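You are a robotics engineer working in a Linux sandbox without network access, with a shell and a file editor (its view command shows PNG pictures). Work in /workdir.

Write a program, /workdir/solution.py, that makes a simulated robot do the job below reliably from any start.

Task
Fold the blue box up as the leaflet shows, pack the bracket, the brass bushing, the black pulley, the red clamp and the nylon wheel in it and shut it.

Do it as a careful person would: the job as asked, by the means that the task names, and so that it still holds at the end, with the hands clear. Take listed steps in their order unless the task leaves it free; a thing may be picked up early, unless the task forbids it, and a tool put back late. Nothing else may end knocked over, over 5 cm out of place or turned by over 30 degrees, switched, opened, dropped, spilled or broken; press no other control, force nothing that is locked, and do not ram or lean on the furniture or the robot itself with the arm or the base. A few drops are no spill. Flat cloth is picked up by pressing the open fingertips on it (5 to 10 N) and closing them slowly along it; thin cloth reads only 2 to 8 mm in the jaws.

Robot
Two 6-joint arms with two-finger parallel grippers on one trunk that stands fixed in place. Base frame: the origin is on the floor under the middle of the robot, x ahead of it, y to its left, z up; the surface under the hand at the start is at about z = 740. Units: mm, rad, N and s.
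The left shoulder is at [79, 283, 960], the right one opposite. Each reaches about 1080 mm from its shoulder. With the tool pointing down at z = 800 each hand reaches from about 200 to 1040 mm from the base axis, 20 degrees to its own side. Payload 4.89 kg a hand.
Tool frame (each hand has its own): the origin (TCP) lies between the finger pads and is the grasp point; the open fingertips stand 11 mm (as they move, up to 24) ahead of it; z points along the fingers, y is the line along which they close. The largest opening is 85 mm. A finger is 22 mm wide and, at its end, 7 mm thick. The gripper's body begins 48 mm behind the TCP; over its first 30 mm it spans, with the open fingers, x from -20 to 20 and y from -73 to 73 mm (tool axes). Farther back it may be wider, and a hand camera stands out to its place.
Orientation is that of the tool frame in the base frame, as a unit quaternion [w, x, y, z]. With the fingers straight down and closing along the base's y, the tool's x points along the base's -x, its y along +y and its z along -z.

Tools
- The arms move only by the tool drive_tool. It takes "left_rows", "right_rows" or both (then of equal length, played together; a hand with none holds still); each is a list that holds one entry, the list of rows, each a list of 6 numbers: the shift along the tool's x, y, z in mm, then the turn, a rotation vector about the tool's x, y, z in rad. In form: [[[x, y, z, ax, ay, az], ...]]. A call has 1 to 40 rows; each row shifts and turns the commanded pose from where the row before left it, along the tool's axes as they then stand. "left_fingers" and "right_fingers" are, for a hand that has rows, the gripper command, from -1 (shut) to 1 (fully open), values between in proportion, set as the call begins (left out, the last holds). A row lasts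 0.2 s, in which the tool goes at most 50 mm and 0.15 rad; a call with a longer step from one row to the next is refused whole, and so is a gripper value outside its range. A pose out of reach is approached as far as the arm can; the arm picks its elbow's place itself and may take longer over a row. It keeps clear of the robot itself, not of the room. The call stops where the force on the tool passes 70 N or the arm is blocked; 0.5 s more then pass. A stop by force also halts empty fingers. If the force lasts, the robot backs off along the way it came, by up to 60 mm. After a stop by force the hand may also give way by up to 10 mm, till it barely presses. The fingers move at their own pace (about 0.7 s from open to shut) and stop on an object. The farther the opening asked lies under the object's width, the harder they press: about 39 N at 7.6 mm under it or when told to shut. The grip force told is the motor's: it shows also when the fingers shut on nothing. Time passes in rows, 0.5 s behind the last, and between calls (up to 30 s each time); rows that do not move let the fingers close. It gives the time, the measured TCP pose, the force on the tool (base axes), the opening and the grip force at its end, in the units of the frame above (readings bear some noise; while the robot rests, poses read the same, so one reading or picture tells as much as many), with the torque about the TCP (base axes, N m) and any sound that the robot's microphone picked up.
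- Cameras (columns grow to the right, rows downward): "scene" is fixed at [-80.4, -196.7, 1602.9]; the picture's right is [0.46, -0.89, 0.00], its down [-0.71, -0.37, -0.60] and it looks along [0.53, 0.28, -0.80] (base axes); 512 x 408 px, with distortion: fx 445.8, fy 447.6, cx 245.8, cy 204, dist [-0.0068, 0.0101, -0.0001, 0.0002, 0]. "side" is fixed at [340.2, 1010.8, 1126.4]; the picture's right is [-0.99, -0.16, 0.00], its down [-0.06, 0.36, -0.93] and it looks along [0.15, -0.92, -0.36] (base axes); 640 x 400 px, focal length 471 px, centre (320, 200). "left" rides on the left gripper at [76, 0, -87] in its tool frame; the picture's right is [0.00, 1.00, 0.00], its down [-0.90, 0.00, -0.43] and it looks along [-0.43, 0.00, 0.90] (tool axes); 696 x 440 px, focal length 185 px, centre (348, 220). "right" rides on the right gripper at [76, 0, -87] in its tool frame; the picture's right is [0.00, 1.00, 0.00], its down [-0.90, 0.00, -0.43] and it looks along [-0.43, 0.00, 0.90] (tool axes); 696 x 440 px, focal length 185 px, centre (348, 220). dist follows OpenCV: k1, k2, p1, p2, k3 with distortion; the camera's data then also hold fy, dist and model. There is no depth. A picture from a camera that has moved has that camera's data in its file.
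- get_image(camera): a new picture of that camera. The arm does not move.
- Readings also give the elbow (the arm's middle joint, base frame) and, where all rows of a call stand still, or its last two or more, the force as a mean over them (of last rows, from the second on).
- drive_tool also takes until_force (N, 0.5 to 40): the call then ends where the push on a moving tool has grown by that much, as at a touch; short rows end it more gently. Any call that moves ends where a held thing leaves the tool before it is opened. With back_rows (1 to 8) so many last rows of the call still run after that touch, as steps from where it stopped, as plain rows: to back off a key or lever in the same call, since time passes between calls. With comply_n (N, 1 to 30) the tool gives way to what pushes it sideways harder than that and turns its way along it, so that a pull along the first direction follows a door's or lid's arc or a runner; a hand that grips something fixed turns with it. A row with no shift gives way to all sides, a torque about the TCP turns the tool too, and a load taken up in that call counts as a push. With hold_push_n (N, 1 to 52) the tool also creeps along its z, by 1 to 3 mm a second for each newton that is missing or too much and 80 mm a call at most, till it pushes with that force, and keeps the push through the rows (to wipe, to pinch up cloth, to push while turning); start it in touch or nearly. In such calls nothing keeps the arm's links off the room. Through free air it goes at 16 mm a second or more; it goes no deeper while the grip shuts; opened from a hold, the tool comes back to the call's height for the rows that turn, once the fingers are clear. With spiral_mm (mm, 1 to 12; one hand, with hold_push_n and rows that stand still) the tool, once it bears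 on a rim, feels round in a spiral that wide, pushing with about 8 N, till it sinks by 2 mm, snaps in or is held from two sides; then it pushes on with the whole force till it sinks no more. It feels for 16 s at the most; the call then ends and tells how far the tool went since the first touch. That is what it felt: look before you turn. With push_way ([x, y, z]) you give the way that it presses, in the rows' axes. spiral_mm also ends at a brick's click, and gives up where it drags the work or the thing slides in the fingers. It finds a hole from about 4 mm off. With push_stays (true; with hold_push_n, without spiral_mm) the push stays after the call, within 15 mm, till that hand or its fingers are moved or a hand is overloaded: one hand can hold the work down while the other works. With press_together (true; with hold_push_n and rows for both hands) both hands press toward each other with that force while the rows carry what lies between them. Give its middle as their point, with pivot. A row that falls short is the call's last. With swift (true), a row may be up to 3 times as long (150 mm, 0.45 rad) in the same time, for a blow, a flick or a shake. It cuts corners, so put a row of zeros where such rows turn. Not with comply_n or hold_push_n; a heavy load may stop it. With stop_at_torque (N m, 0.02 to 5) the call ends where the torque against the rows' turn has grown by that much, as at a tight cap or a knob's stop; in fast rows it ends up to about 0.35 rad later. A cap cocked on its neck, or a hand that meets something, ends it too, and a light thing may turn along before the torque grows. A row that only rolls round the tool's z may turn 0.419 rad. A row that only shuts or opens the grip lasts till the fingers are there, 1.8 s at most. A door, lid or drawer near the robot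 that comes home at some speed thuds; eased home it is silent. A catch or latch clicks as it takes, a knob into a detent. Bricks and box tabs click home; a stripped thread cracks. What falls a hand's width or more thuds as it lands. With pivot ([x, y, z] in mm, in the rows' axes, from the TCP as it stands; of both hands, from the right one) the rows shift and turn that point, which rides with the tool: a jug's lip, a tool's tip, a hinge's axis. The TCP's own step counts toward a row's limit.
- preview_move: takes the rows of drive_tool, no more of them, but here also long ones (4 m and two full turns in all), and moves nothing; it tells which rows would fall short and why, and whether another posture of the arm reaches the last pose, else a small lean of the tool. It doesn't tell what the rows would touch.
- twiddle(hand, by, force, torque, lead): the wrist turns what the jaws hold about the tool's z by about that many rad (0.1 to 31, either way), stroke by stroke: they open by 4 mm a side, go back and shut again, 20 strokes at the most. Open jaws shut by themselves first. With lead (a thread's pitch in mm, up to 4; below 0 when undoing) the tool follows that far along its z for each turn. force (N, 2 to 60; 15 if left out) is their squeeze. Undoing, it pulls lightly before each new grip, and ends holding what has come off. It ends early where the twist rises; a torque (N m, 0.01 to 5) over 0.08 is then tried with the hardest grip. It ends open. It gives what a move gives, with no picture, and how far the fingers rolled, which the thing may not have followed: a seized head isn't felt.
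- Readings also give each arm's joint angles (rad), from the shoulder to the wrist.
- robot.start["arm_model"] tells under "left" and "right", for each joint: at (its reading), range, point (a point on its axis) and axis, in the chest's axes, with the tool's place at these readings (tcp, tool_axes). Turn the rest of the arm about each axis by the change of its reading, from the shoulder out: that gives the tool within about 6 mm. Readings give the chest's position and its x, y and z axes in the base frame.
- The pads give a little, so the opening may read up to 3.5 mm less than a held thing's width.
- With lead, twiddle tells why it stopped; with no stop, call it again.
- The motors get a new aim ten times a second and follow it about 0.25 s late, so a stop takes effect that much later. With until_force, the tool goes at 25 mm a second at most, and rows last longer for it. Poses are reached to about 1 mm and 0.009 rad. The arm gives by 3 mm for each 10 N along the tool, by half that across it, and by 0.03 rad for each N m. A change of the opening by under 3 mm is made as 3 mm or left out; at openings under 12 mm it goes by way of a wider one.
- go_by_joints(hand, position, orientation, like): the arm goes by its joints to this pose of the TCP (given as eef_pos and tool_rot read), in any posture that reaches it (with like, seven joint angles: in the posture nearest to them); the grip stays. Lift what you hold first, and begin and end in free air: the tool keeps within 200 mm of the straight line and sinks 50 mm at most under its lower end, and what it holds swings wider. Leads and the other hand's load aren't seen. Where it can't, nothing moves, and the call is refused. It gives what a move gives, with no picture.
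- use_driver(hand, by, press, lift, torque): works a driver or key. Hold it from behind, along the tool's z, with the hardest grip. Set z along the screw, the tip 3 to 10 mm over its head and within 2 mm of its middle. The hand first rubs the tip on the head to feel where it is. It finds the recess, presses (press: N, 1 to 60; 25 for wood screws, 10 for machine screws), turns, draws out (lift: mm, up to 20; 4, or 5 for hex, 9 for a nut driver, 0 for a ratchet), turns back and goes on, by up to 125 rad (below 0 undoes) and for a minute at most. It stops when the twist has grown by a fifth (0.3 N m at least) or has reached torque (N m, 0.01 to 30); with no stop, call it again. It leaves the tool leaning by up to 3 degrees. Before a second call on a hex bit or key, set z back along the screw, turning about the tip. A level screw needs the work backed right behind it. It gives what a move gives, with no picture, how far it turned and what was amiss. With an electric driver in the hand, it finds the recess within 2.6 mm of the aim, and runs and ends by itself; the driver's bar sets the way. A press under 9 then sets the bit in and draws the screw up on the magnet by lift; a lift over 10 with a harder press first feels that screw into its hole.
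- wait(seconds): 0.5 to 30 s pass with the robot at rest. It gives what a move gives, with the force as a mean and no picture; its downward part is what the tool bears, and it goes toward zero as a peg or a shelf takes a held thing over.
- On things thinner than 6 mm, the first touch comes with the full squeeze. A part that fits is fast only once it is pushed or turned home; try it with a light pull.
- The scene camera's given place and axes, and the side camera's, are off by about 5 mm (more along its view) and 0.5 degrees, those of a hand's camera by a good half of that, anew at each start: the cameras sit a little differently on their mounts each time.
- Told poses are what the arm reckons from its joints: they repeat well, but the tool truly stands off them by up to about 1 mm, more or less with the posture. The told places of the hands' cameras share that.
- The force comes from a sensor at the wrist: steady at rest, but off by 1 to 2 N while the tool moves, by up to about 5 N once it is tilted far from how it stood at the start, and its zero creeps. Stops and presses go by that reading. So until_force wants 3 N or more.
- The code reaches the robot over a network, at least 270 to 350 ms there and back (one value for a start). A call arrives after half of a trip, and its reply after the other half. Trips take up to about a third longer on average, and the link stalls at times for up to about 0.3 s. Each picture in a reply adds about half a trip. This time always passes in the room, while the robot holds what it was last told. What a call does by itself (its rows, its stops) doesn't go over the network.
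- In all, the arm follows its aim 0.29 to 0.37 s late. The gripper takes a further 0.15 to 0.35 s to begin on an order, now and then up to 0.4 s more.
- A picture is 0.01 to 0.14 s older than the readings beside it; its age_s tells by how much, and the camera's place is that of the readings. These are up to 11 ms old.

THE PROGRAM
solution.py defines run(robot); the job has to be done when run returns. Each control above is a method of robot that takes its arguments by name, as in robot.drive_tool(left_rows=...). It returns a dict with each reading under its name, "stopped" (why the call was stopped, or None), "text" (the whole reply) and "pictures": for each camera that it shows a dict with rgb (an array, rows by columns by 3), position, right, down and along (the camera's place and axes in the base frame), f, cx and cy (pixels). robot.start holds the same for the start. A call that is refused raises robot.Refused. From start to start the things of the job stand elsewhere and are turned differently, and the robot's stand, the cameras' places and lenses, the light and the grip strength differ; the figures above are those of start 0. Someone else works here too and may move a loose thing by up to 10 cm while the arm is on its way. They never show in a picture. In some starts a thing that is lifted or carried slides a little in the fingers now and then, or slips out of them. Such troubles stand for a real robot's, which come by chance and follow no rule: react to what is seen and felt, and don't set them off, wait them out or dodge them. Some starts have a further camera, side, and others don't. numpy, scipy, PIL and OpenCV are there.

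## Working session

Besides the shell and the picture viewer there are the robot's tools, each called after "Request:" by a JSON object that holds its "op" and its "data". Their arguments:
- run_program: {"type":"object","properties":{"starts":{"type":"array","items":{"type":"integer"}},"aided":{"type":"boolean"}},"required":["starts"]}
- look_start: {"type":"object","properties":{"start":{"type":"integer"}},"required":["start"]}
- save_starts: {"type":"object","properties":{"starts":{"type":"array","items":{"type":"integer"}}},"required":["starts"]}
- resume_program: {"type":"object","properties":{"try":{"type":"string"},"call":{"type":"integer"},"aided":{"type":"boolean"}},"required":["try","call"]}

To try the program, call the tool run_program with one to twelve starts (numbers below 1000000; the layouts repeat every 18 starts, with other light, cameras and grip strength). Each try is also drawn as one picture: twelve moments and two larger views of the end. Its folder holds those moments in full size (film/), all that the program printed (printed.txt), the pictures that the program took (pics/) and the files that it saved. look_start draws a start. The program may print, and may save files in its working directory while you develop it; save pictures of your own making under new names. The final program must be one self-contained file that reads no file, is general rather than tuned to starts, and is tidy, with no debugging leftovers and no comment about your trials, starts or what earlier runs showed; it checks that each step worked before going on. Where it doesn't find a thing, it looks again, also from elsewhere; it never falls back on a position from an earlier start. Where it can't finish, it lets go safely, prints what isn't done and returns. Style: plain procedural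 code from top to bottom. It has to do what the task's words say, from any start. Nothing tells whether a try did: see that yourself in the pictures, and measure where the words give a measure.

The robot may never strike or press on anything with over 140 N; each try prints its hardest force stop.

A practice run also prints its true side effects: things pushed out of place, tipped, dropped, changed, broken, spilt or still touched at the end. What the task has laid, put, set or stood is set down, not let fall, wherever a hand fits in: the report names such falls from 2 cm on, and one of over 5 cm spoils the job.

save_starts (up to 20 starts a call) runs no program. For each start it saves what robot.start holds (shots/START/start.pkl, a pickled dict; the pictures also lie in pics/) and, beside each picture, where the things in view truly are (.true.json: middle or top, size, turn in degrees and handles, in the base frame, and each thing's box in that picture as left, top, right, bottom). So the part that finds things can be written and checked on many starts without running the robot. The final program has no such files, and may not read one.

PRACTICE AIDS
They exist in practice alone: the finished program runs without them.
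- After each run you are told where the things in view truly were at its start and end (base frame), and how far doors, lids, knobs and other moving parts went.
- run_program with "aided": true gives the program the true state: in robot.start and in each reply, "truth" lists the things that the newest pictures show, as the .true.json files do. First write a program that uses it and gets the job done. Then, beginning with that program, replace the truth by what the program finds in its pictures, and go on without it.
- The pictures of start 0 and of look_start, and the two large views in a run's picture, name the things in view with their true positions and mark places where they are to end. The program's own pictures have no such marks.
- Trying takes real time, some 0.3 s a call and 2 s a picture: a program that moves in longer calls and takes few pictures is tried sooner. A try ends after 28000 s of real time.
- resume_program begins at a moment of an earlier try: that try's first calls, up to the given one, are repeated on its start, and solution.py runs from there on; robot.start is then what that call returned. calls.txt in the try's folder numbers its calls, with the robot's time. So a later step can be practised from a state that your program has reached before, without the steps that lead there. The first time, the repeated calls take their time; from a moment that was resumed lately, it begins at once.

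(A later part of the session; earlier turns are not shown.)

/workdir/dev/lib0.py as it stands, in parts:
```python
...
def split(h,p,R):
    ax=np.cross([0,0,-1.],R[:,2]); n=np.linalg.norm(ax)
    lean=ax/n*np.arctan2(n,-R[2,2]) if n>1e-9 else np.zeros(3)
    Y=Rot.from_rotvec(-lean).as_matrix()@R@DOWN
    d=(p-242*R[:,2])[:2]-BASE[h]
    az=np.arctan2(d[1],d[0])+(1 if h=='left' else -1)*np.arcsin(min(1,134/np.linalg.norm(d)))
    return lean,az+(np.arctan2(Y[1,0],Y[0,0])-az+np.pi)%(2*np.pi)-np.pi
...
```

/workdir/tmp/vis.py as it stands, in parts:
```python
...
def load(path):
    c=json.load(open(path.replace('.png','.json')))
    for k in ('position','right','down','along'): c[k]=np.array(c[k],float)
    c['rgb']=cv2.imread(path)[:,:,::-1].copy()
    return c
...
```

Request:
{"op": "run_program", "data": {"starts": [2,3,4,6,7,9,11,12,14,16], "aided": true}}

```text
start 2: the program ran to its end; ended at 59 s after 33 calls; force stops 0; side effects: none; picture: runs/036_start2/film.png
truly, at the start (base frame, mm): blue box middle [562.0, 257.0, 741.0], turned 16.0 degrees; bracket middle [367.0, -13.0, 749.0], turned -135.0 degrees; blue box inside top [562.0, 259.0, 743.0], turned 16.0 degrees; brass bushing middle [552.0, 17.0, 750.0], turned -160.0 degrees; black pulley middle [515.0, -70.0, 749.0], turned 67.0 degrees; red clamp middle [673.0, -111.0, 749.0], turned -5.0 degrees; nylon wheel middle [594.0, -85.0, 750.0], turned 49.0 degrees; blue box back wall middle [531.0, 364.0, 741.0], turned to -0.0 degrees (shut 90.0, open 0.0); blue box right side middle [674.0, 290.0, 741.0], turned to 0.0 degrees (shut 90.0, open 0.0); blue box right back ear middle [643.0, 396.0, 741.0], turned to 0.0 degrees (shut 90.0, open 0.0); blue box lid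 middle [502.0, 466.0, 741.0], turned to 0.0 degrees (shut 90.0, open 0.0); blue box front wall middle [593.0, 150.0, 741.0], turned to -0.0 degrees (shut 90.0, open 0.0); blue box left back ear middle [420.0, 331.0, 741.0], turned to 0.0 degrees (shut 90.0, open 0.0); blue box left side middle [451.0, 225.0, 741.0], turned to 0.0 degrees (shut 90.0, open 0.0); blue box right lid wing middle [603.0, 499.0, 741.0], turned to 0.0 degrees (shut 90.0, open 0.0); blue box right front ear middle [705.0, 182.0, 741.0], turned to -0.0 degrees (shut 90.0, open 0.0)
truly, at the end (base frame, mm): blue box middle [562.0, 257.0, 741.0], turned 16.0 degrees; bracket middle [367.0, -13.0, 749.0], turned -135.0 degrees; blue box inside top [562.0, 259.0, 743.0], turned 16.0 degrees; brass bushing middle [552.0, 17.0, 750.0], turned -160.0 degrees; black pulley middle [515.0, -70.0, 749.0], turned 67.0 degrees; red clamp middle [673.0, -111.0, 749.0], turned -5.0 degrees; nylon wheel middle [594.0, -85.0, 750.0], turned 49.0 degrees; blue box inner wall middle [609.0, 97.0, 741.0], turned to -0.0 degrees (shut 90.0, open 0.0); blue box wall top middle [601.0, 124.0, 741.0], turned to -0.0 degrees (shut 90.0, open 0.0); blue box left front ear middle [482.0, 117.0, 741.0], turned to -0.0 degrees (shut 90.0, open 0.0); blue box front wall middle [593.0, 150.0, 741.0], turned to -0.0 degrees (shut 90.0, open 0.0); blue box right front ear middle [705.0, 182.0, 741.0], turned to -0.0 degrees (shut 90.0, open 0.0); blue box lid middle [502.0, 466.0, 741.0], turned to 0.0 degrees (shut 90.0, open 0.0); blue box lid flap middle [474.0, 563.0, 741.0], turned to 0.0 degrees (shut 90.0, open 0.0); blue box left lid wing middle [399.0, 440.0, 741.0], turned to 0.0 degrees (shut 90.0, open 0.0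); box leaflet middle [855.0, 164.0, 873.0], turned -88.0 degrees
truly, parts that move: blue box back wall turns from 90 (shut) to 0 (open) degrees: -0 at the start, -0 to -0 on the way, -0 at the end; blue box right side turns from 90 (shut) to 0 (open) degrees: 0 at the start, 0 to 0 on the way, 0 at the end; blue box right back ear turns from 90 (shut) to 0 (open) degrees: 0 at the start, 0 to 0 on the way, 0 at the end; blue box lid turns from 90 (shut) to 0 (open) degrees: 0 at the start, 0 to 0 on the way, 0 at the end; blue box front wall turns from 90 (shut) to 0 (open) degrees: -0 at the start, -0 to -0 on the way, -0 at the end; blue box left back ear turns from 90 (shut) to 0 (open) degrees: 0 at the start, 0 to 0 on the way, 0 at the end; blue box left side turns from 90 (shut) to 0 (open) degrees: 0 at the start, 0 to 0 on the way, 0 at the end; blue box right lid wing turns from 90 (shut) to 0 (open) degrees: 0 at the start, 0 to 0 on the way, 0 at the end

start 3: the program ran to its end; ended at 59 s after 33 calls; force stops 0; side effects: none; picture: runs/036_start3/film.png
truly, at the start (base frame, mm): blue box middle [536.0, 132.0, 741.0], turned -12.0 degrees; bracket middle [490.0, -230.0, 749.0], turned -62.0 degrees; blue box inside top [536.0, 134.0, 743.0], turned -12.0 degrees; brass bushing middle [616.0, -291.0, 750.0], turned -84.0 degrees; black pulley middle [579.0, -208.0, 749.0], turned 100.0 degrees; red clamp middle [415.0, -160.0, 749.0], turned 107.0 degrees; nylon wheel middle [361.0, -27.0, 750.0], turned 13.0 degrees; blue box back wall middle [559.0, 241.0, 741.0], turned to -0.0 degrees (shut 90.0, open 0.0); box leaflet middle [800.0, 172.0, 873.0], turned -96.0 degrees; blue box right side middle [650.0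, 108.0, 741.0], turned to 0.0 degrees (shut 90.0, open 0.0); blue box right back ear middle [672.0, 216.0, 741.0], turned to 0.0 degrees (shut 90.0, open 0.0); blue box left side middle [422.0, 156.0, 741.0], turned to 0.0 degrees (shut 90.0, open 0.0); blue box left back ear middle [445.0, 265.0, 741.0], turned to 0.0 degrees (shut 90.0, open 0.0); blue box front wall middle [513.0, 23.0, 741.0], turned to -0.0 degrees (shut 90.0, open 0.0); blue box lid middle [581.0, 345.0, 741.0], turned to 0.0 degrees (shut 90.0, open 0.0); blue box right front ear middle [626.0, -2.0, 741.0], turned to -0.0 degrees (shut 90.0, open 0.0)
truly, at the end (base frame, mm): blue box middle [536.0, 132.0, 741.0], turned -12.0 degrees; bracket middle [490.0, -230.0, 749.0], turned -62.0 degrees; blue box inside top [536.0, 134.0, 743.0], turned -12.0 degrees; brass bushing middle [616.0, -291.0, 750.0], turned -84.0 degrees; black pulley middle [579.0, -208.0, 749.0], turned 100.0 degrees; red clamp middle [415.0, -160.0, 749.0], turned 107.0 degrees; nylon wheel middle [361.0, -27.0, 750.0], turned 13.0 degrees; blue box left front ear middle [399.0, 46.0, 741.0], turned to -0.0 degrees (shut 90.0, open 0.0); blue box inner wall middle [501.0, -31.0, 741.0], turned to -0.0 degrees (shut 90.0, open 0.0); blue box wall top middle [507.0, -4.0, 741.0], turned to -0.0 degrees (shut 90.0, open 0.0); blue box front wall middle [513.0, 23.0, 741.0], turned to -0.0 degrees (shut 90.0, open 0.0); blue box left side middle [422.0, 156.0, 741.0], turned to 0.0 degrees (shut 90.0, open 0.0); blue box right front ear middle [626.0, -2.0, 741.0], turned to -0.0 degrees (shut 90.0, open 0.0); blue box left back ear middle [445.0, 265.0, 741.0], turned to 0.0 degrees (shut 90.0, open 0.0); blue box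 right side middle [650.0, 108.0, 741.0], turned to 0.0 degrees (shut 90.0, open 0.0); black thumb nut middle [570.0, 578.0, 754.0], turned -90.0 degrees
truly, parts that move: blue box back wall turns from 90 (shut) to 0 (open) degrees: -0 at the start, -0 to -0 on the way, -0 at the end; blue box right side turns from 90 (shut) to 0 (open) degrees: 0 at the start, 0 to 0 on the way, 0 at the end; blue box right back ear turns from 90 (shut) to 0 (open) degrees: 0 at the start, 0 to 0 on the way, 0 at the end; blue box left side turns from 90 (shut) to 0 (open) degrees: 0 at the start, 0 to 0 on the way, 0 at the end; blue box left back ear turns from 90 (shut) to 0 (open) degrees: 0 at the start, 0 to 0 on the way, 0 at the end; blue box front wall turns from 90 (shut) to 0 (open) degrees: -0 at the start, -0 to -0 on the way, -0 at the end; blue box lid turns from 90 (shut) to 0 (open) degrees: 0 at the start, 0 to 0 on the way, 0 at the end; blue box right front ear turns from 90 (shut) to 0 (open) degrees: -0 at the start, -0 to -0 on the way, -0 at the end

start 4: the program ran to its end; ended at 55 s after 30 calls; force stops 0; side effects: none; picture: runs/036_start4/film.png
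truly, at the start (base frame, mm): blue box middle [655.0, 92.0, 741.0], turned 50.0 degrees; bracket middle [892.0, -226.0, 749.0], turned 87.0 degrees; blue box inside top [653.0, 93.0, 743.0], turned 50.0 degrees; brass bushing middle [759.0, -152.0, 750.0], turned -108.0 degrees; black pulley middle [968.0, 106.0, 749.0], turned -72.0 degrees; red clamp middle [828.0, -190.0, 749.0], turned 113.0 degrees; nylon wheel middle [850.0, -56.0, 750.0], turned 55.0 degrees; blue box right back ear middle [644.0, 252.0, 741.0], turned to 0.0 degrees (shut 90.0, open 0.0); blue box right lid wing middle [554.0, 315.0, 741.0], turned to 0.0 degrees (shut 90.0, open 0.0); blue box back wall middle [569.0, 164.0, 741.0], turned to -0.0 degrees (shut 90.0, open 0.0); blue box lid middle [488.0, 232.0, 741.0], turned to 0.0 degrees (shut 90.0, open 0.0); blue box right side middle [729.0, 181.0, 741.0], turned to 0.0 degrees (shut 90.0, open 0.0); blue box lid flap middle [410.0, 297.0, 741.0], turned to 0.0 degrees (shut 90.0, open 0.0); blue box left lid wing middle [417.0, 153.0, 741.0], turned to 0.0 degrees (shut 90.0, open 0.0); blue box left back ear middle [495.0, 75.0, 741.0], turned to 0.0 degrees (shut 90.0, open 0.0); bronze half nut middle [453.0, 492.0, 761.0], turned -45.0 degrees
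truly, at the end (base frame, mm): blue box middle [655.0, 92.0, 741.0], turned 50.0 degrees; bracket middle [892.0, -226.0, 749.0], turned 87.0 degrees; blue box inside top [653.0, 93.0, 743.0], turned 50.0 degrees; brass bushing middle [759.0, -152.0, 750.0], turned -108.0 degrees; black pulley middle [968.0, 106.0, 749.0], turned -72.0 degrees; red clamp middle [828.0, -190.0, 749.0], turned 113.0 degrees; nylon wheel middle [899.0, -141.0, 750.0], turned 53.0 degrees; blue box inner wall middle [782.0, -15.0, 741.0], turned to -0.0 degrees (shut 90.0, open 0.0); blue box wall top middle [761.0, 3.0, 741.0], turned to -0.0 degrees (shut 90.0, open 0.0); blue box front wall middle [740.0, 21.0, 741.0], turned to -0.0 degrees (shut 90.0, open 0.0); blue box right front ear middle [815.0, 109.0, 741.0], turned to -0.0 degrees (shut 90.0, open 0.0); blue box left front ear middle [666.0, -69.0, 741.0], turned to -0.0 degrees (shut 90.0, open 0.0); blue box right side middle [729.0, 181.0, 741.0], turned to 0.0 degrees (shut 90.0, open 0.0); blue box left side middle [580.0, 3.0, 741.0], turned to 0.0 degrees (shut 90.0, open 0.0); bronze half nut middle [453.0, 492.0, 761.0], turned -45.0 degrees; bronze half nut middle [410.0, 535.0, 761.0], turned -45.0 degrees
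truly, parts that move: blue box right back ear turns from 90 (shut) to 0 (open) degrees: 0 at the start, 0 to 0 on the way, 0 at the end; blue box right lid wing turns from 90 (shut) to 0 (open) degrees: 0 at the start, 0 to 0 on the way, 0 at the end; blue box back wall turns from 90 (shut) to 0 (open) degrees: -0 at the start, -0 to -0 on the way, -0 at the end; blue box lid turns from 90 (shut) to 0 (open) degrees: 0 at the start, 0 to 0 on the way, 0 at the end; blue box right side turns from 90 (shut) to 0 (open) degrees: 0 at the start, 0 to 0 on the way, 0 at the end; blue box lid flap turns from 90 (shut) to 0 (open) degrees: 0 at the start, 0 to 0 on the way, 0 at the end; blue box left lid wing turns from 90 (shut) to 0 (open) degrees: 0 at the start, 0 to 0 on the way, 0 at the end; blue box left back ear turns from 90 (shut) to 0 (open) degrees: 0 at the start, 0 to 0 on the way, 0 at the end

start 6: the program ran to its end; ended at 60 s after 33 calls; force stops 0; side effects: none; picture: runs/036_start6/film.png
truly, at the start (base frame, mm): blue box middle [592.0, 297.0, 741.0], turned -29.0 degrees; bracket middle [428.0, 19.0, 749.0], turned -138.0 degrees; blue box inside top [593.0, 299.0, 743.0], turned -29.0 degrees; brass bushing middle [506.0, 100.0, 750.0], turned 101.0 degrees; black pulley middle [530.0, -81.0, 749.0], turned -20.0 degrees; red clamp middle [652.0, -77.0, 749.0], turned 10.0 degrees; nylon wheel middle [731.0, 44.0, 750.0], turned -142.0 degrees; blue box back wall middle [646.0, 395.0, 741.0], turned to -0.0 degrees (shut 90.0, open 0.0); blue box left side middle [491.0, 354.0, 741.0], turned to 0.0 degrees (shut 90.0, open 0.0); blue box right side middle [693.0, 241.0, 741.0], turned to 0.0 degrees (shut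 90.0, open 0.0); blue box left back ear middle [545.0, 451.0, 741.0], turned to 0.0 degrees (shut 90.0, open 0.0); blue box front wall middle [538.0, 200.0, 741.0], turned to -0.0 degrees (shut 90.0, open 0.0); blue box right back ear middle [747.0, 338.0, 741.0], turned to 0.0 degrees (shut 90.0, open 0.0); blue box wall top middle [524.0, 176.0, 741.0], turned to -0.0 degrees (shut 90.0, open 0.0); blue box left front ear middle [436.0, 256.0, 741.0], turned to -0.0 degrees (shut 90.0, open 0.0); blue box lid middle [698.0, 487.0, 741.0], turned to 0.0 degrees (shut 90.0, open 0.0)
truly, at the end (base frame, mm): blue box middle [592.0, 297.0, 741.0], turned -29.0 degrees; bracket middle [428.0, 19.0, 749.0], turned -138.0 degrees; blue box inside top [593.0, 299.0, 743.0], turned -29.0 degrees; brass bushing middle [506.0, 100.0, 750.0], turned 101.0 degrees; black pulley middle [530.0, -81.0, 749.0], turned -20.0 degrees; red clamp middle [652.0, -77.0, 749.0], turned 10.0 degrees; nylon wheel middle [731.0, 44.0, 750.0], turned -142.0 degrees; blue box right front ear middle [638.0, 143.0, 741.0], turned to -0.0 degrees (shut 90.0, open 0.0); blue box right side middle [693.0, 241.0, 741.0], turned to 0.0 degrees (shut 90.0, open 0.0); blue box inner wall middle [511.0, 152.0, 741.0], turned to -0.0 degrees (shut 90.0, open 0.0); blue box wall top middle [524.0, 176.0, 741.0], turned to -0.0 degrees (shut 90.0, open 0.0); blue box front wall middle [538.0, 200.0, 741.0], turned to -0.0 degrees (shut 90.0, open 0.0); box leaflet middle [933.0, 252.0, 873.0], turned -99.0 degrees; blue box right back ear middle [747.0, 338.0, 741.0], turned to 0.0 degrees (shut 90.0, open 0.0); blue box left back ear middle [545.0, 451.0, 741.0], turned to 0.0 degrees (shut 90.0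, open 0.0); blue box left lid wing middle [607.0, 542.0, 741.0], turned to 0.0 degrees (shut 90.0, open 0.0)
truly, parts that move: blue box back wall turns from 90 (shut) to 0 (open) degrees: -0 at the start, -0 to -0 on the way, -0 at the end; blue box left side turns from 90 (shut) to 0 (open) degrees: 0 at the start, 0 to 0 on the way, 0 at the end; blue box right side turns from 90 (shut) to 0 (open) degrees: 0 at the start, 0 to 0 on the way, 0 at the end; blue box left back ear turns from 90 (shut) to 0 (open) degrees: 0 at the start, 0 to 0 on the way, 0 at the end; blue box front wall turns from 90 (shut) to 0 (open) degrees: -0 at the start, -0 to -0 on the way, -0 at the end; blue box right back ear turns from 90 (shut) to 0 (open) degrees: 0 at the start, 0 to 0 on the way, 0 at the end; blue box wall top turns from 90 (shut) to 0 (open) degrees: -0 at the start, -0 to -0 on the way, -0 at the end; blue box left front ear turns from 90 (shut) to 0 (open) degrees: -0 at the start, -0 to -0 on the way, -0 at the end

start 7: the program ran to its end; ended at 62 s after 33 calls; force stops 0; side effects: none; picture: runs/036_start7/film.png
truly, at the start (base frame, mm): blue box middle [488.0, 173.0, 741.0], turned 0.0 degrees; bracket middle [604.0, -251.0, 749.0], turned -141.0 degrees; blue box inside top [488.0, 175.0, 743.0], turned 0.0 degrees; brass bushing middle [520.0, -115.0, 750.0], turned -24.0 degrees; black pulley middle [683.0, 27.0, 749.0], turned -100.0 degrees; red clamp middle [420.0, -113.0, 749.0], turned -100.0 degrees; nylon wheel middle [623.0, -101.0, 750.0], turned -8.0 degrees; blue box right back ear middle [604.0, 284.0, 741.0], turned to 0.0 degrees (shut 90.0, open 0.0); box leaflet middle [837.0, 302.0, 873.0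], turned -86.0 degrees; blue box right side middle [604.0, 173.0, 741.0], turned to 0.0 degrees (shut 90.0, open 0.0); blue box right lid wing middle [594.0, 394.0, 741.0], turned to 0.0 degrees (shut 90.0, open 0.0); blue box back wall middle [488.0, 285.0, 741.0], turned to -0.0 degrees (shut 90.0, open 0.0); blue box lid middle [488.0, 391.0, 741.0], turned to 0.0 degrees (shut 90.0, open 0.0); blue box right front ear middle [603.0, 61.0, 741.0], turned to -0.0 degrees (shut 90.0, open 0.0); blue box left back ear middle [372.0, 284.0, 741.0], turned to 0.0 degrees (shut 90.0, open 0.0); blue box lid flap middle [489.0, 492.0, 741.0], turned to 0.0 degrees (shut 90.0, open 0.0)
truly, at the end (base frame, mm): blue box middle [488.0, 173.0, 741.0], turned 0.0 degrees; bracket middle [604.0, -251.0, 749.0], turned -141.0 degrees; blue box inside top [488.0, 175.0, 743.0], turned 0.0 degrees; brass bushing middle [520.0, -115.0, 750.0], turned -24.0 degrees; black pulley middle [683.0, 27.0, 749.0], turned -100.0 degrees; red clamp middle [420.0, -113.0, 749.0], turned -100.0 degrees; nylon wheel middle [623.0, -101.0, 750.0], turned -8.0 degrees; blue box right front ear middle [603.0, 61.0, 741.0], turned to -0.0 degrees (shut 90.0, open 0.0); blue box inner wall middle [487.0, 7.0, 741.0], turned to -0.0 degrees (shut 90.0, open 0.0); blue box wall top middle [487.0, 34.0, 741.0], turned to -0.0 degrees (shut 90.0, open 0.0); blue box front wall middle [487.0, 62.0, 741.0], turned to -0.0 degrees (shut 90.0, open 0.0); blue box right side middle [604.0, 173.0, 741.0], turned to 0.0 degrees (shut 90.0, open 0.0); blue box left front ear middle [371.0, 61.0, 741.0], turned to -0.0 degrees (shut 90.0, open 0.0); blue box lid flap middle [489.0, 492.0, 741.0], turned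 to 0.0 degrees (shut 90.0, open 0.0); blue box lid middle [488.0, 391.0, 741.0], turned to 0.0 degrees (shut 90.0, open 0.0); blue box left lid wing middle [382.0, 394.0, 741.0], turned to 0.0 degrees (shut 90.0, open 0.0)
truly, parts that move: blue box right back ear turns from 90 (shut) to 0 (open) degrees: 0 at the start, 0 to 0 on the way, 0 at the end; blue box right side turns from 90 (shut) to 0 (open) degrees: 0 at the start, 0 to 0 on the way, 0 at the end; blue box right lid wing turns from 90 (shut) to 0 (open) degrees: 0 at the start, 0 to 0 on the way, 0 at the end; blue box back wall turns from 90 (shut) to 0 (open) degrees: -0 at the start, -0 to -0 on the way, -0 at the end; blue box lid turns from 90 (shut) to 0 (open) degrees: 0 at the start, 0 to 0 on the way, 0 at the end; blue box right front ear turns from 90 (shut) to 0 (open) degrees: -0 at the start, -0 to -0 on the way, -0 at the end; blue box left back ear turns from 90 (shut) to 0 (open) degrees: 0 at the start, 0 to 0 on the way, 0 at the end; blue box lid flap turns from 90 (shut) to 0 (open) degrees: 0 at the start, 0 to 0 on the way, 0 at the end

start 9: the program ran to its end; ended at 61 s after 33 calls; force stops 0; side effects: none; picture: runs/036_start9/film.png
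truly, at the start (base frame, mm): blue box middle [410.0, 106.0, 741.0], turned 0.0 degrees; bracket middle [498.0, -163.0, 749.0], turned 109.0 degrees; blue box inside top [410.0, 108.0, 743.0], turned 0.0 degrees; brass bushing middle [222.0, -127.0, 750.0], turned 120.0 degrees; black pulley middle [338.0, -347.0, 749.0], turned -83.0 degrees; red clamp middle [564.0, -247.0, 749.0], turned 65.0 degrees; nylon wheel middle [371.0, -175.0, 750.0], turned -57.0 degrees; box leaflet middle [735.0, 21.0, 873.0], turned -101.0 degrees; blue box right side middle [526.0, 107.0, 741.0], turned to 0.0 degrees (shut 90.0, open 0.0); blue box right back ear middle [525.0, 218.0, 741.0], turned to 0.0 degrees (shut 90.0, open 0.0); blue box right front ear middle [527.0, -5.0, 741.0], turned to -0.0 degrees (shut 90.0, open 0.0); green work shirt middle [535.0, -644.0, 781.0], its own corners (two of the hem, then the upper outer ends) [[399.0, -600.0, 742.0], [535.0, -626.0, 741.0], [449.0, -720.0, 743.0], [465.0, -565.0, 741.0]], the middle of its top edge [674.0, -653.0, 749.0], 13% lying open; blue box back wall middle [409.0, 218.0, 741.0], turned to -0.0 degrees (shut 90.0, open 0.0); blue box right lid wing middle [515.0, 328.0, 741.0], turned to 0.0 degrees (shut 90.0, open 0.0); blue box front wall middle [411.0, -5.0, 741.0], turned to -0.0 degrees (shut 90.0, open 0.0); blue box wall top middle [411.0, -33.0, 741.0], turned to -0.0 degrees (shut 90.0, open 0.0)
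truly, at the end (base frame, mm): blue box middle [410.0, 106.0, 741.0], turned 0.0 degrees; bracket middle [498.0, -163.0, 749.0], turned 109.0 degrees; blue box inside top [410.0, 108.0, 743.0], turned 0.0 degrees; brass bushing middle [222.0, -127.0, 750.0], turned 120.0 degrees; black pulley middle [338.0, -347.0, 749.0], turned -83.0 degrees; red clamp middle [564.0, -247.0, 749.0], turned 65.0 degrees; nylon wheel middle [371.0, -175.0, 750.0], turned -57.0 degrees; blue box inner wall middle [411.0, -60.0, 741.0], turned to 0.0 degrees (shut 90.0, open 0.0); blue box wall top middle [411.0, -33.0, 741.0], turned to -0.0 degrees (shut 90.0, open 0.0); blue box front wall middle [411.0, -5.0, 741.0], turned to -0.0 degrees (shut 90.0, open 0.0); blue box left front ear middle [295.0, -7.0, 741.0], turned to -0.0 degrees (shut 90.0, open 0.0); blue box right front ear middle [527.0, -5.0, 741.0], turned to -0.0 degrees (shut 90.0, open 0.0); blue box left side middle [294.0, 105.0, 741.0], turned to 0.0 degrees (shut 90.0, open 0.0); bronze half nut middle [518.0, 528.0, 761.0], turned -90.0 degrees; black thumb nut middle [470.0, 528.0, 754.0], turned -90.0 degrees; bronze half nut middle [518.0, 588.0, 761.0], turned -90.0 degrees
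truly, parts that move: blue box right side turns from 90 (shut) to 0 (open) degrees: 0 at the start, 0 to 0 on the way, 0 at the end; blue box right back ear turns from 90 (shut) to 0 (open) degrees: 0 at the start, 0 to 0 on the way, 0 at the end; blue box right front ear turns from 90 (shut) to 0 (open) degrees: -0 at the start, -0 to -0 on the way, -0 at the end; blue box back wall turns from 90 (shut) to 0 (open) degrees: -0 at the start, -0 to -0 on the way, -0 at the end; blue box right lid wing turns from 90 (shut) to 0 (open) degrees: 0 at the start, 0 to 0 on the way, 0 at the end; blue box front wall turns from 90 (shut) to 0 (open) degrees: -0 at the start, -0 to -0 on the way, -0 at the end; blue box wall top turns from 90 (shut) to 0 (open) degrees: -0 at the start, -0 to -0 on the way, -0 at the end; blue box lid flap turns from 90 (shut) to 0 (open) degrees: 0 at the start, 0 to 0 on the way, 0 at the end

start 11: the program ran to its end; ended at 59 s after 33 calls; force stops 0; side effects: none; picture: runs/036_start11/film.png
truly, at the start (base frame, mm): blue box middle [536.0, 22.0, 741.0], turned 4.0 degrees; bracket middle [365.0, -305.0, 749.0], turned -146.0 degrees; blue box inside top [535.0, 23.0, 743.0], turned 4.0 degrees; brass bushing middle [690.0, -301.0, 750.0], turned 30.0 degrees; black pulley middle [384.0, -219.0, 749.0], turned 117.0 degrees; red clamp middle [632.0, -262.0, 749.0], turned -92.0 degrees; nylon wheel middle [469.0, -275.0, 750.0], turned -34.0 degrees; green work shirt middle [635.0, -644.0, 781.0], its own corners (two of the hem, then the upper outer ends) [[499.0, -600.0, 742.0], [635.0, -626.0, 741.0], [549.0, -720.0, 743.0], [565.0, -565.0, 741.0]], the middle of its top edge [774.0, -653.0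, 749.0], 13% lying open; blue box back wall middle [527.0, 133.0, 741.0], turned to -0.0 degrees (shut 90.0, open 0.0); blue box right side middle [651.0, 30.0, 741.0], turned to 0.0 degrees (shut 90.0, open 0.0); blue box right back ear middle [643.0, 141.0, 741.0], turned to 0.0 degrees (shut 90.0, open 0.0); box leaflet middle [797.0, 156.0, 873.0], turned -93.0 degrees; blue box left side middle [420.0, 13.0, 741.0], turned to 0.0 degrees (shut 90.0, open 0.0); blue box front wall middle [544.0, -89.0, 741.0], turned to -0.0 degrees (shut 90.0, open 0.0); blue box left back ear middle [412.0, 123.0, 741.0], turned to 0.0 degrees (shut 90.0, open 0.0); blue box right front ear middle [660.0, -82.0, 741.0], turned to -0.0 degrees (shut 90.0, open 0.0)
truly, at the end (base frame, mm): blue box middle [536.0, 22.0, 741.0], turned 4.0 degrees; bracket middle [365.0, -305.0, 749.0], turned -146.0 degrees; blue box inside top [535.0, 23.0, 743.0], turned 4.0 degrees; brass bushing middle [690.0, -301.0, 750.0], turned 30.0 degrees; black pulley middle [384.0, -219.0, 749.0], turned 117.0 degrees; red clamp middle [632.0, -262.0, 749.0], turned -92.0 degrees; nylon wheel middle [469.0, -275.0, 750.0], turned -34.0 degrees; blue box inner wall middle [548.0, -144.0, 741.0], turned to -0.0 degrees (shut 90.0, open 0.0); blue box wall top middle [546.0, -117.0, 741.0], turned to -0.0 degrees (shut 90.0, open 0.0); blue box left front ear middle [428.0, -99.0, 741.0], turned to -0.0 degrees (shut 90.0, open 0.0); blue box front wall middle [544.0, -89.0, 741.0], turned to -0.0 degrees (shut 90.0, open 0.0); blue box right front ear middle [660.0, -82.0, 741.0], turned to -0.0 degrees (shut 90.0, open 0.0); blue box left side middle [420.0, 13.0, 741.0], turned to 0.0 degrees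 (shut 90.0, open 0.0); black thumb nut middle [570.0, 528.0, 754.0], turned -90.0 degrees; bronze half nut middle [618.0, 528.0, 761.0], turned -90.0 degrees; black thumb nut middle [570.0, 588.0, 754.0], turned -90.0 degrees
truly, parts that move: blue box back wall turns from 90 (shut) to 0 (open) degrees: -0 at the start, -0 to -0 on the way, -0 at the end; blue box right side turns from 90 (shut) to 0 (open) degrees: 0 at the start, 0 to 0 on the way, 0 at the end; blue box right back ear turns from 90 (shut) to 0 (open) degrees: 0 at the start, 0 to 0 on the way, 0 at the end; blue box left side turns from 90 (shut) to 0 (open) degrees: 0 at the start, 0 to 0 on the way, 0 at the end; blue box front wall turns from 90 (shut) to 0 (open) degrees: -0 at the start, -0 to -0 on the way, -0 at the end; blue box left back ear turns from 90 (shut) to 0 (open) degrees: 0 at the start, 0 to 0 on the way, 0 at the end; blue box right front ear turns from 90 (shut) to 0 (open) degrees: -0 at the start, -0 to -0 on the way, -0 at the end; blue box wall top turns from 90 (shut) to 0 (open) degrees: -0 at the start, -0 to -0 on the way, -0 at the end

start 12: the program ran to its end; ended at 59 s after 33 calls; force stops 0; side effects: none; picture: runs/036_start12/film.png
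truly, at the start (base frame, mm): blue box middle [494.0, 215.0, 741.0], turned -32.0 degrees; bracket middle [442.0, -41.0, 749.0], turned -5.0 degrees; blue box inside top [495.0, 216.0, 743.0], turned -32.0 degrees; brass bushing middle [639.0, -48.0, 750.0], turned 17.0 degrees; black pulley middle [518.0, -153.0, 749.0], turned 36.0 degrees; red clamp middle [362.0, -99.0, 749.0], turned -172.0 degrees; nylon wheel middle [643.0, 31.0, 750.0], turned 7.0 degrees; blue box back wall middle [552.0, 309.0, 741.0], turned to -0.0 degrees (shut 90.0, open 0.0); blue box lid middle [608.0, 400.0, 741.0], turned to 0.0 degrees (shut 90.0, open 0.0); blue box right back ear middle [651.0, 248.0, 741.0], turned to 0.0 degrees (shut 90.0, open 0.0); blue box right lid wing middle [700.0, 347.0, 741.0], turned to 0.0 degrees (shut 90.0, open 0.0); blue box left back ear middle [453.0, 370.0, 741.0], turned to 0.0 degrees (shut 90.0, open 0.0); blue box left lid wing middle [519.0, 458.0, 741.0], turned to 0.0 degrees (shut 90.0, open 0.0); blue box right side middle [593.0, 154.0, 741.0], turned to 0.0 degrees (shut 90.0, open 0.0); blue box lid flap middle [661.0, 486.0, 741.0], turned to 0.0 degrees (shut 90.0, open 0.0); blue box left side middle [395.0, 276.0, 741.0], turned to 0.0 degrees (shut 90.0, open 0.0)
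truly, at the end (base frame, mm): blue box middle [494.0, 215.0, 741.0], turned -32.0 degrees; bracket middle [442.0, -41.0, 749.0], turned -5.0 degrees; blue box inside top [495.0, 216.0, 743.0], turned -32.0 degrees; brass bushing middle [639.0, -48.0, 750.0], turned 17.0 degrees; black pulley middle [518.0, -153.0, 749.0], turned 36.0 degrees; red clamp middle [362.0, -99.0, 749.0], turned -172.0 degrees; nylon wheel middle [643.0, 31.0, 750.0], turned 7.0 degrees; blue box right front ear middle [534.0, 58.0, 741.0], turned to -0.0 degrees (shut 90.0, open 0.0); blue box right side middle [593.0, 154.0, 741.0], turned to 0.0 degrees (shut 90.0, open 0.0); blue box right back ear middle [651.0, 248.0, 741.0], turned to 0.0 degrees (shut 90.0, open 0.0); blue box front wall middle [435.0, 120.0, 741.0], turned to -0.0 degrees (shut 90.0, open 0.0); blue box wall top middle [421.0, 96.0, 741.0], turned to -0.0 degrees (shut 90.0, open 0.0); blue box inner wall middle [406.0, 73.0, 741.0], turned to -0.0 degrees (shut 90.0, open 0.0); box leaflet middle [852.0, 208.0, 873.0], turned -88.0 degrees; blue box back wall middle [552.0, 309.0, 741.0], turned to -0.0 degrees (shut 90.0, open 0.0); blue box right lid wing middle [700.0, 347.0, 741.0], turned to 0.0 degrees (shut 90.0, open 0.0)
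truly, parts that move: blue box back wall turns from 90 (shut) to 0 (open) degrees: -0 at the start, -0 to -0 on the way, -0 at the end; blue box lid turns from 90 (shut) to 0 (open) degrees: 0 at the start, 0 to 0 on the way, 0 at the end; blue box right back ear turns from 90 (shut) to 0 (open) degrees: 0 at the start, 0 to 0 on the way, 0 at the end; blue box right lid wing turns from 90 (shut) to 0 (open) degrees: 0 at the start, 0 to 0 on the way, 0 at the end; blue box left back ear turns from 90 (shut) to 0 (open) degrees: 0 at the start, 0 to 0 on the way, 0 at the end; blue box left lid wing turns from 90 (shut) to 0 (open) degrees: 0 at the start, 0 to 0 on the way, 0 at the end; blue box right side turns from 90 (shut) to 0 (open) degrees: 0 at the start, 0 to 0 on the way, 0 at the end; blue box lid flap turns from 90 (shut) to 0 (open) degrees: 0 at the start, 0 to 0 on the way, 0 at the end

start 14: the program ran to its end; ended at 58 s after 33 calls; force stops 0; side effects: none; picture: runs/036_start14/film.png
truly, at the start (base frame, mm): blue box middle [496.0, 172.0, 741.0], turned 31.0 degrees; bracket middle [623.0, -171.0, 749.0], turned 126.0 degrees; blue box inside top [495.0, 174.0, 743.0], turned 31.0 degrees; brass bushing middle [531.0, -102.0, 750.0], turned 6.0 degrees; black pulley middle [465.0, -81.0, 749.0], turned 65.0 degrees; red clamp middle [699.0, -61.0, 749.0], turned -93.0 degrees; nylon wheel middle [638.0, -45.0, 750.0], turned 27.0 degrees; blue box right back ear middle [540.0, 326.0, 741.0], turned to 0.0 degrees (shut 90.0, open 0.0); blue box right side middle [596.0, 231.0, 741.0], turned to 0.0 degrees (shut 90.0, open 0.0); blue box back wall middle [439.0, 268.0, 741.0], turned to -0.0 degrees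 (shut 90.0, open 0.0); blue box right lid wing middle [475.0, 416.0, 741.0], turned to 0.0 degrees (shut 90.0, open 0.0); blue box lid middle [386.0, 359.0, 741.0], turned to -0.0 degrees (shut 90.0, open 0.0); blue box right front ear middle [653.0, 134.0, 741.0], turned to -0.0 degrees (shut 90.0, open 0.0); blue box left back ear middle [340.0, 209.0, 741.0], turned to 0.0 degrees (shut 90.0, open 0.0); blue box front wall middle [553.0, 76.0, 741.0], turned to -0.0 degrees (shut 90.0, open 0.0); blue box left side middle [396.0, 113.0, 741.0], turned to 0.0 degrees (shut 90.0, open 0.0)
truly, at the end (base frame, mm): blue box middle [496.0, 172.0, 741.0], turned 31.0 degrees; bracket middle [623.0, -171.0, 749.0], turned 126.0 degrees; blue box inside top [495.0, 174.0, 743.0], turned 31.0 degrees; brass bushing middle [531.0, -102.0, 750.0], turned 6.0 degrees; black pulley middle [465.0, -81.0, 749.0], turned 65.0 degrees; red clamp middle [699.0, -61.0, 749.0], turned -93.0 degrees; nylon wheel middle [638.0, -45.0, 750.0], turned 27.0 degrees; blue box inner wall middle [581.0, 29.0, 741.0], turned to -0.0 degrees (shut 90.0, open 0.0); blue box wall top middle [567.0, 52.0, 741.0], turned to -0.0 degrees (shut 90.0, open 0.0); blue box front wall middle [553.0, 76.0, 741.0], turned to -0.0 degrees (shut 90.0, open 0.0); blue box right front ear middle [653.0, 134.0, 741.0], turned to -0.0 degrees (shut 90.0, open 0.0); blue box left front ear middle [453.0, 16.0, 741.0], turned to -0.0 degrees (shut 90.0, open 0.0); box leaflet middle [848.0, 123.0, 873.0], turned -85.0 degrees; blue box right side middle [596.0, 231.0, 741.0], turned to 0.0 degrees (shut 90.0, open 0.0); blue box left side middle [396.0, 113.0, 741.0], turned to 0.0 degrees (shut 90.0, open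 0.0); blue box right lid wing middle [475.0, 416.0, 741.0], turned to 0.0 degrees (shut 90.0, open 0.0)
truly, parts that move: blue box right back ear turns from 90 (shut) to 0 (open) degrees: 0 at the start, 0 to 0 on the way, 0 at the end; blue box right side turns from 90 (shut) to 0 (open) degrees: 0 at the start, 0 to 0 on the way, 0 at the end; blue box back wall turns from 90 (shut) to 0 (open) degrees: -0 at the start, -0 to -0 on the way, -0 at the end; blue box right lid wing turns from 90 (shut) to 0 (open) degrees: 0 at the start, 0 to 0 on the way, 0 at the end; blue box lid turns from 90 (shut) to 0 (open) degrees: -0 at the start, -0 to -0 on the way, -0 at the end; blue box right front ear turns from 90 (shut) to 0 (open) degrees: -0 at the start, -0 to -0 on the way, -0 at the end; blue box left back ear turns from 90 (shut) to 0 (open) degrees: 0 at the start, 0 to 0 on the way, 0 at the end; blue box front wall turns from 90 (shut) to 0 (open) degrees: -0 at the start, -0 to -0 on the way, -0 at the end

start 16: the program ran to its end; ended at 61 s after 33 calls; force stops 0; side effects: none; picture: runs/036_start16/film.png
truly, at the start (base frame, mm): blue box middle [557.0, 245.0, 741.0], turned 3.0 degrees; bracket middle [569.0, -201.0, 749.0], turned -99.0 degrees; blue box inside top [557.0, 246.0, 743.0], turned 3.0 degrees; brass bushing middle [507.0, -24.0, 750.0], turned 36.0 degrees; black pulley middle [382.0, -3.0, 749.0], turned -119.0 degrees; red clamp middle [376.0, 161.0, 749.0], turned 64.0 degrees; nylon wheel middle [687.0, -38.0, 750.0], turned -130.0 degrees; box leaflet middle [789.0, 302.0, 873.0], turned -86.0 degrees; green work shirt middle [635.0, -494.0, 781.0], its own corners (two of the hem,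 then the upper outer ends) [[499.0, -450.0, 742.0], [635.0, -476.0, 741.0], [549.0, -571.0, 743.0], [565.0, -415.0, 741.0]], the middle of its top edge [774.0, -503.0, 749.0], 13% lying open; blue box right back ear middle [667.0, 362.0, 741.0], turned to 0.0 degrees (shut 90.0, open 0.0); blue box right lid wing middle [651.0, 471.0, 741.0], turned to 0.0 degrees (shut 90.0, open 0.0); blue box back wall middle [551.0, 356.0, 741.0], turned to 0.0 degrees (shut 90.0, open 0.0); blue box lid middle [545.0, 462.0, 741.0], turned to 0.0 degrees (shut 90.0, open 0.0); blue box right side middle [673.0, 251.0, 741.0], turned to -0.0 degrees (shut 90.0, open 0.0); blue box lid flap middle [540.0, 563.0, 741.0], turned to 0.0 degrees (shut 90.0, open 0.0); blue box left back ear middle [435.0, 349.0, 741.0], turned to 0.0 degrees (shut 90.0, open 0.0)
truly, at the end (base frame, mm): blue box middle [557.0, 245.0, 741.0], turned 3.0 degrees; bracket middle [569.0, -201.0, 749.0], turned -99.0 degrees; blue box inside top [557.0, 246.0, 743.0], turned 3.0 degrees; brass bushing middle [507.0, -24.0, 750.0], turned 36.0 degrees; black pulley middle [382.0, -3.0, 749.0], turned -119.0 degrees; red clamp middle [376.0, 161.0, 749.0], turned 64.0 degrees; nylon wheel middle [687.0, -38.0, 750.0], turned -130.0 degrees; blue box inner wall middle [566.0, 78.0, 741.0], turned to -0.0 degrees (shut 90.0, open 0.0); blue box right front ear middle [679.0, 139.0, 741.0], turned to -0.0 degrees (shut 90.0, open 0.0); blue box wall top middle [565.0, 106.0, 741.0], turned to -0.0 degrees (shut 90.0, open 0.0); blue box front wall middle [563.0, 133.0, 741.0], turned to -0.0 degrees (shut 90.0, open 0.0); blue box right side middle [673.0, 251.0, 741.0], turned to -0.0 degrees (shut 90.0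, open 0.0); blue box left front ear middle [448.0, 126.0, 741.0], turned to -0.0 degrees (shut 90.0, open 0.0); blue box left lid wing middle [439.0, 459.0, 741.0], turned to 0.0 degrees (shut 90.0, open 0.0); blue box lid middle [545.0, 462.0, 741.0], turned to 0.0 degrees (shut 90.0, open 0.0); blue box lid flap middle [540.0, 563.0, 741.0], turned to 0.0 degrees (shut 90.0, open 0.0)
truly, parts that move: blue box right back ear turns from 90 (shut) to 0 (open) degrees: 0 at the start, 0 to 0 on the way, 0 at the end; blue box right lid wing turns from 90 (shut) to 0 (open) degrees: 0 at the start, 0 to 0 on the way, 0 at the end; blue box back wall turns from 90 (shut) to 0 (open) degrees: 0 at the start, 0 to 0 on the way, 0 at the end; blue box lid turns from 90 (shut) to 0 (open) degrees: 0 at the start, 0 to 0 on the way, 0 at the end; blue box right side turns from 90 (shut) to 0 (open) degrees: -0 at the start, -0 to -0 on the way, -0 at the end; blue box lid flap turns from 90 (shut) to 0 (open) degrees: 0 at the start, 0 to 0 on the way, 0 at the end; blue box left back ear turns from 90 (shut) to 0 (open) degrees: 0 at the start, 0 to 0 on the way, 0 at the end; blue box left lid wing turns from 90 (shut) to 0 (open) degrees: 0 at the start, 0 to 0 on the way, 0 at the end
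```

```bash
cd /workdir; ls runs | tail -12
```

```text
035_start0
035_start4
036_start11
036_start12
036_start14
036_start16
036_start2
036_start3
036_start4
036_start6
036_start7
036_start9
```

```bash
cd /workdir; mkdir -p src; cat > tmp/data.py <<'E'
import json,glob,cv2,numpy as np
def loadpic(path):
    c=json.load(open(path[:-4]+'.json')); c['rgb']=cv2.imread(path)[:,:,::-1].copy(); c['hand']='left' if 'left' in path.split('/')[-1] else 'right'; return c
def survey(d):
    L=json.load(open(d+'/log.json')); fs=[f for f in sorted(glob.glob(d+'/pics/*.png')) if '/000_' not in f]
    out=[]
    for f,l in zip(fs,L['log']):
        c=loadpic(f); c.update(tag=l['tag'],truth=l.get('truth'),p=l['p'],R=l['R']); out.append(c)
    return out,L['truth']
DIRS=['runs/035_start0']+sorted(glob.glob('runs/036_*'),key=lambda s:int(s.split('start')[1]))
E
cat > src/a_head.py <<'E'
"""Fold the blue box, pack the five parts in it and shut the lid."""
from types import SimpleNamespace

import cv2
import numpy as np
from scipy.optimize import linear_sum_assignment
from scipy.spatial.transform import Rotation

E
cat > tmp/t1.py <<'E'
import sys; sys.path.insert(0,'tmp')
from data import *
from scipy.spatial.transform import Rotation as Rot
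from scipy.optimize import least_squares
half=[(34,-190),(34,-193),(67,-193),(67,-190),(88,-190),(88,-143),(119,-143.5),(139,-133),(140.5,-83),(140.5,83),(139,130),(119,140),(100,145),(129,188),(129,279),(90,294),(82,299),(71,343)]
def proj(c,P,t=np.zeros(6)):
    A=np.array([c['right'],c['down'],c['along']]).T
    d=(P-(c['position']+A@t[:3]))@(A@Rot.from_rotvec(t[3:]).as_matrix())
    return d[...,:2]/d[...,2:]*c['f']+[c['cx']-.5,c['cy']-.5]
acc=[]
for d in DIRS:
    V,T=survey(d); b=T['blue box']; a=np.radians(b['yaw'])
    X,Y=np.meshgrid(np.arange(-160,160,.5),np.arange(360,-210,-.5))
    P=np.stack([b['centre'][0]+X*np.cos(a)-Y*np.sin(a),b['centre'][1]+X*np.sin(a)+Y*np.cos(a),742.8+0*X],-1)
    for c in V[1:2]:
        uv=proj(c,P).astype(np.float32); acc.append(cv2.remap(c['rgb'],uv[...,0],uv[...,1],cv2.INTER_CUBIC))
cv2.imwrite('tmp/a.png',np.hstack([acc[0],acc[3],acc[5]])[:,:,::-1])
E
python tmp/t1.py
```

```text
(no output)
```

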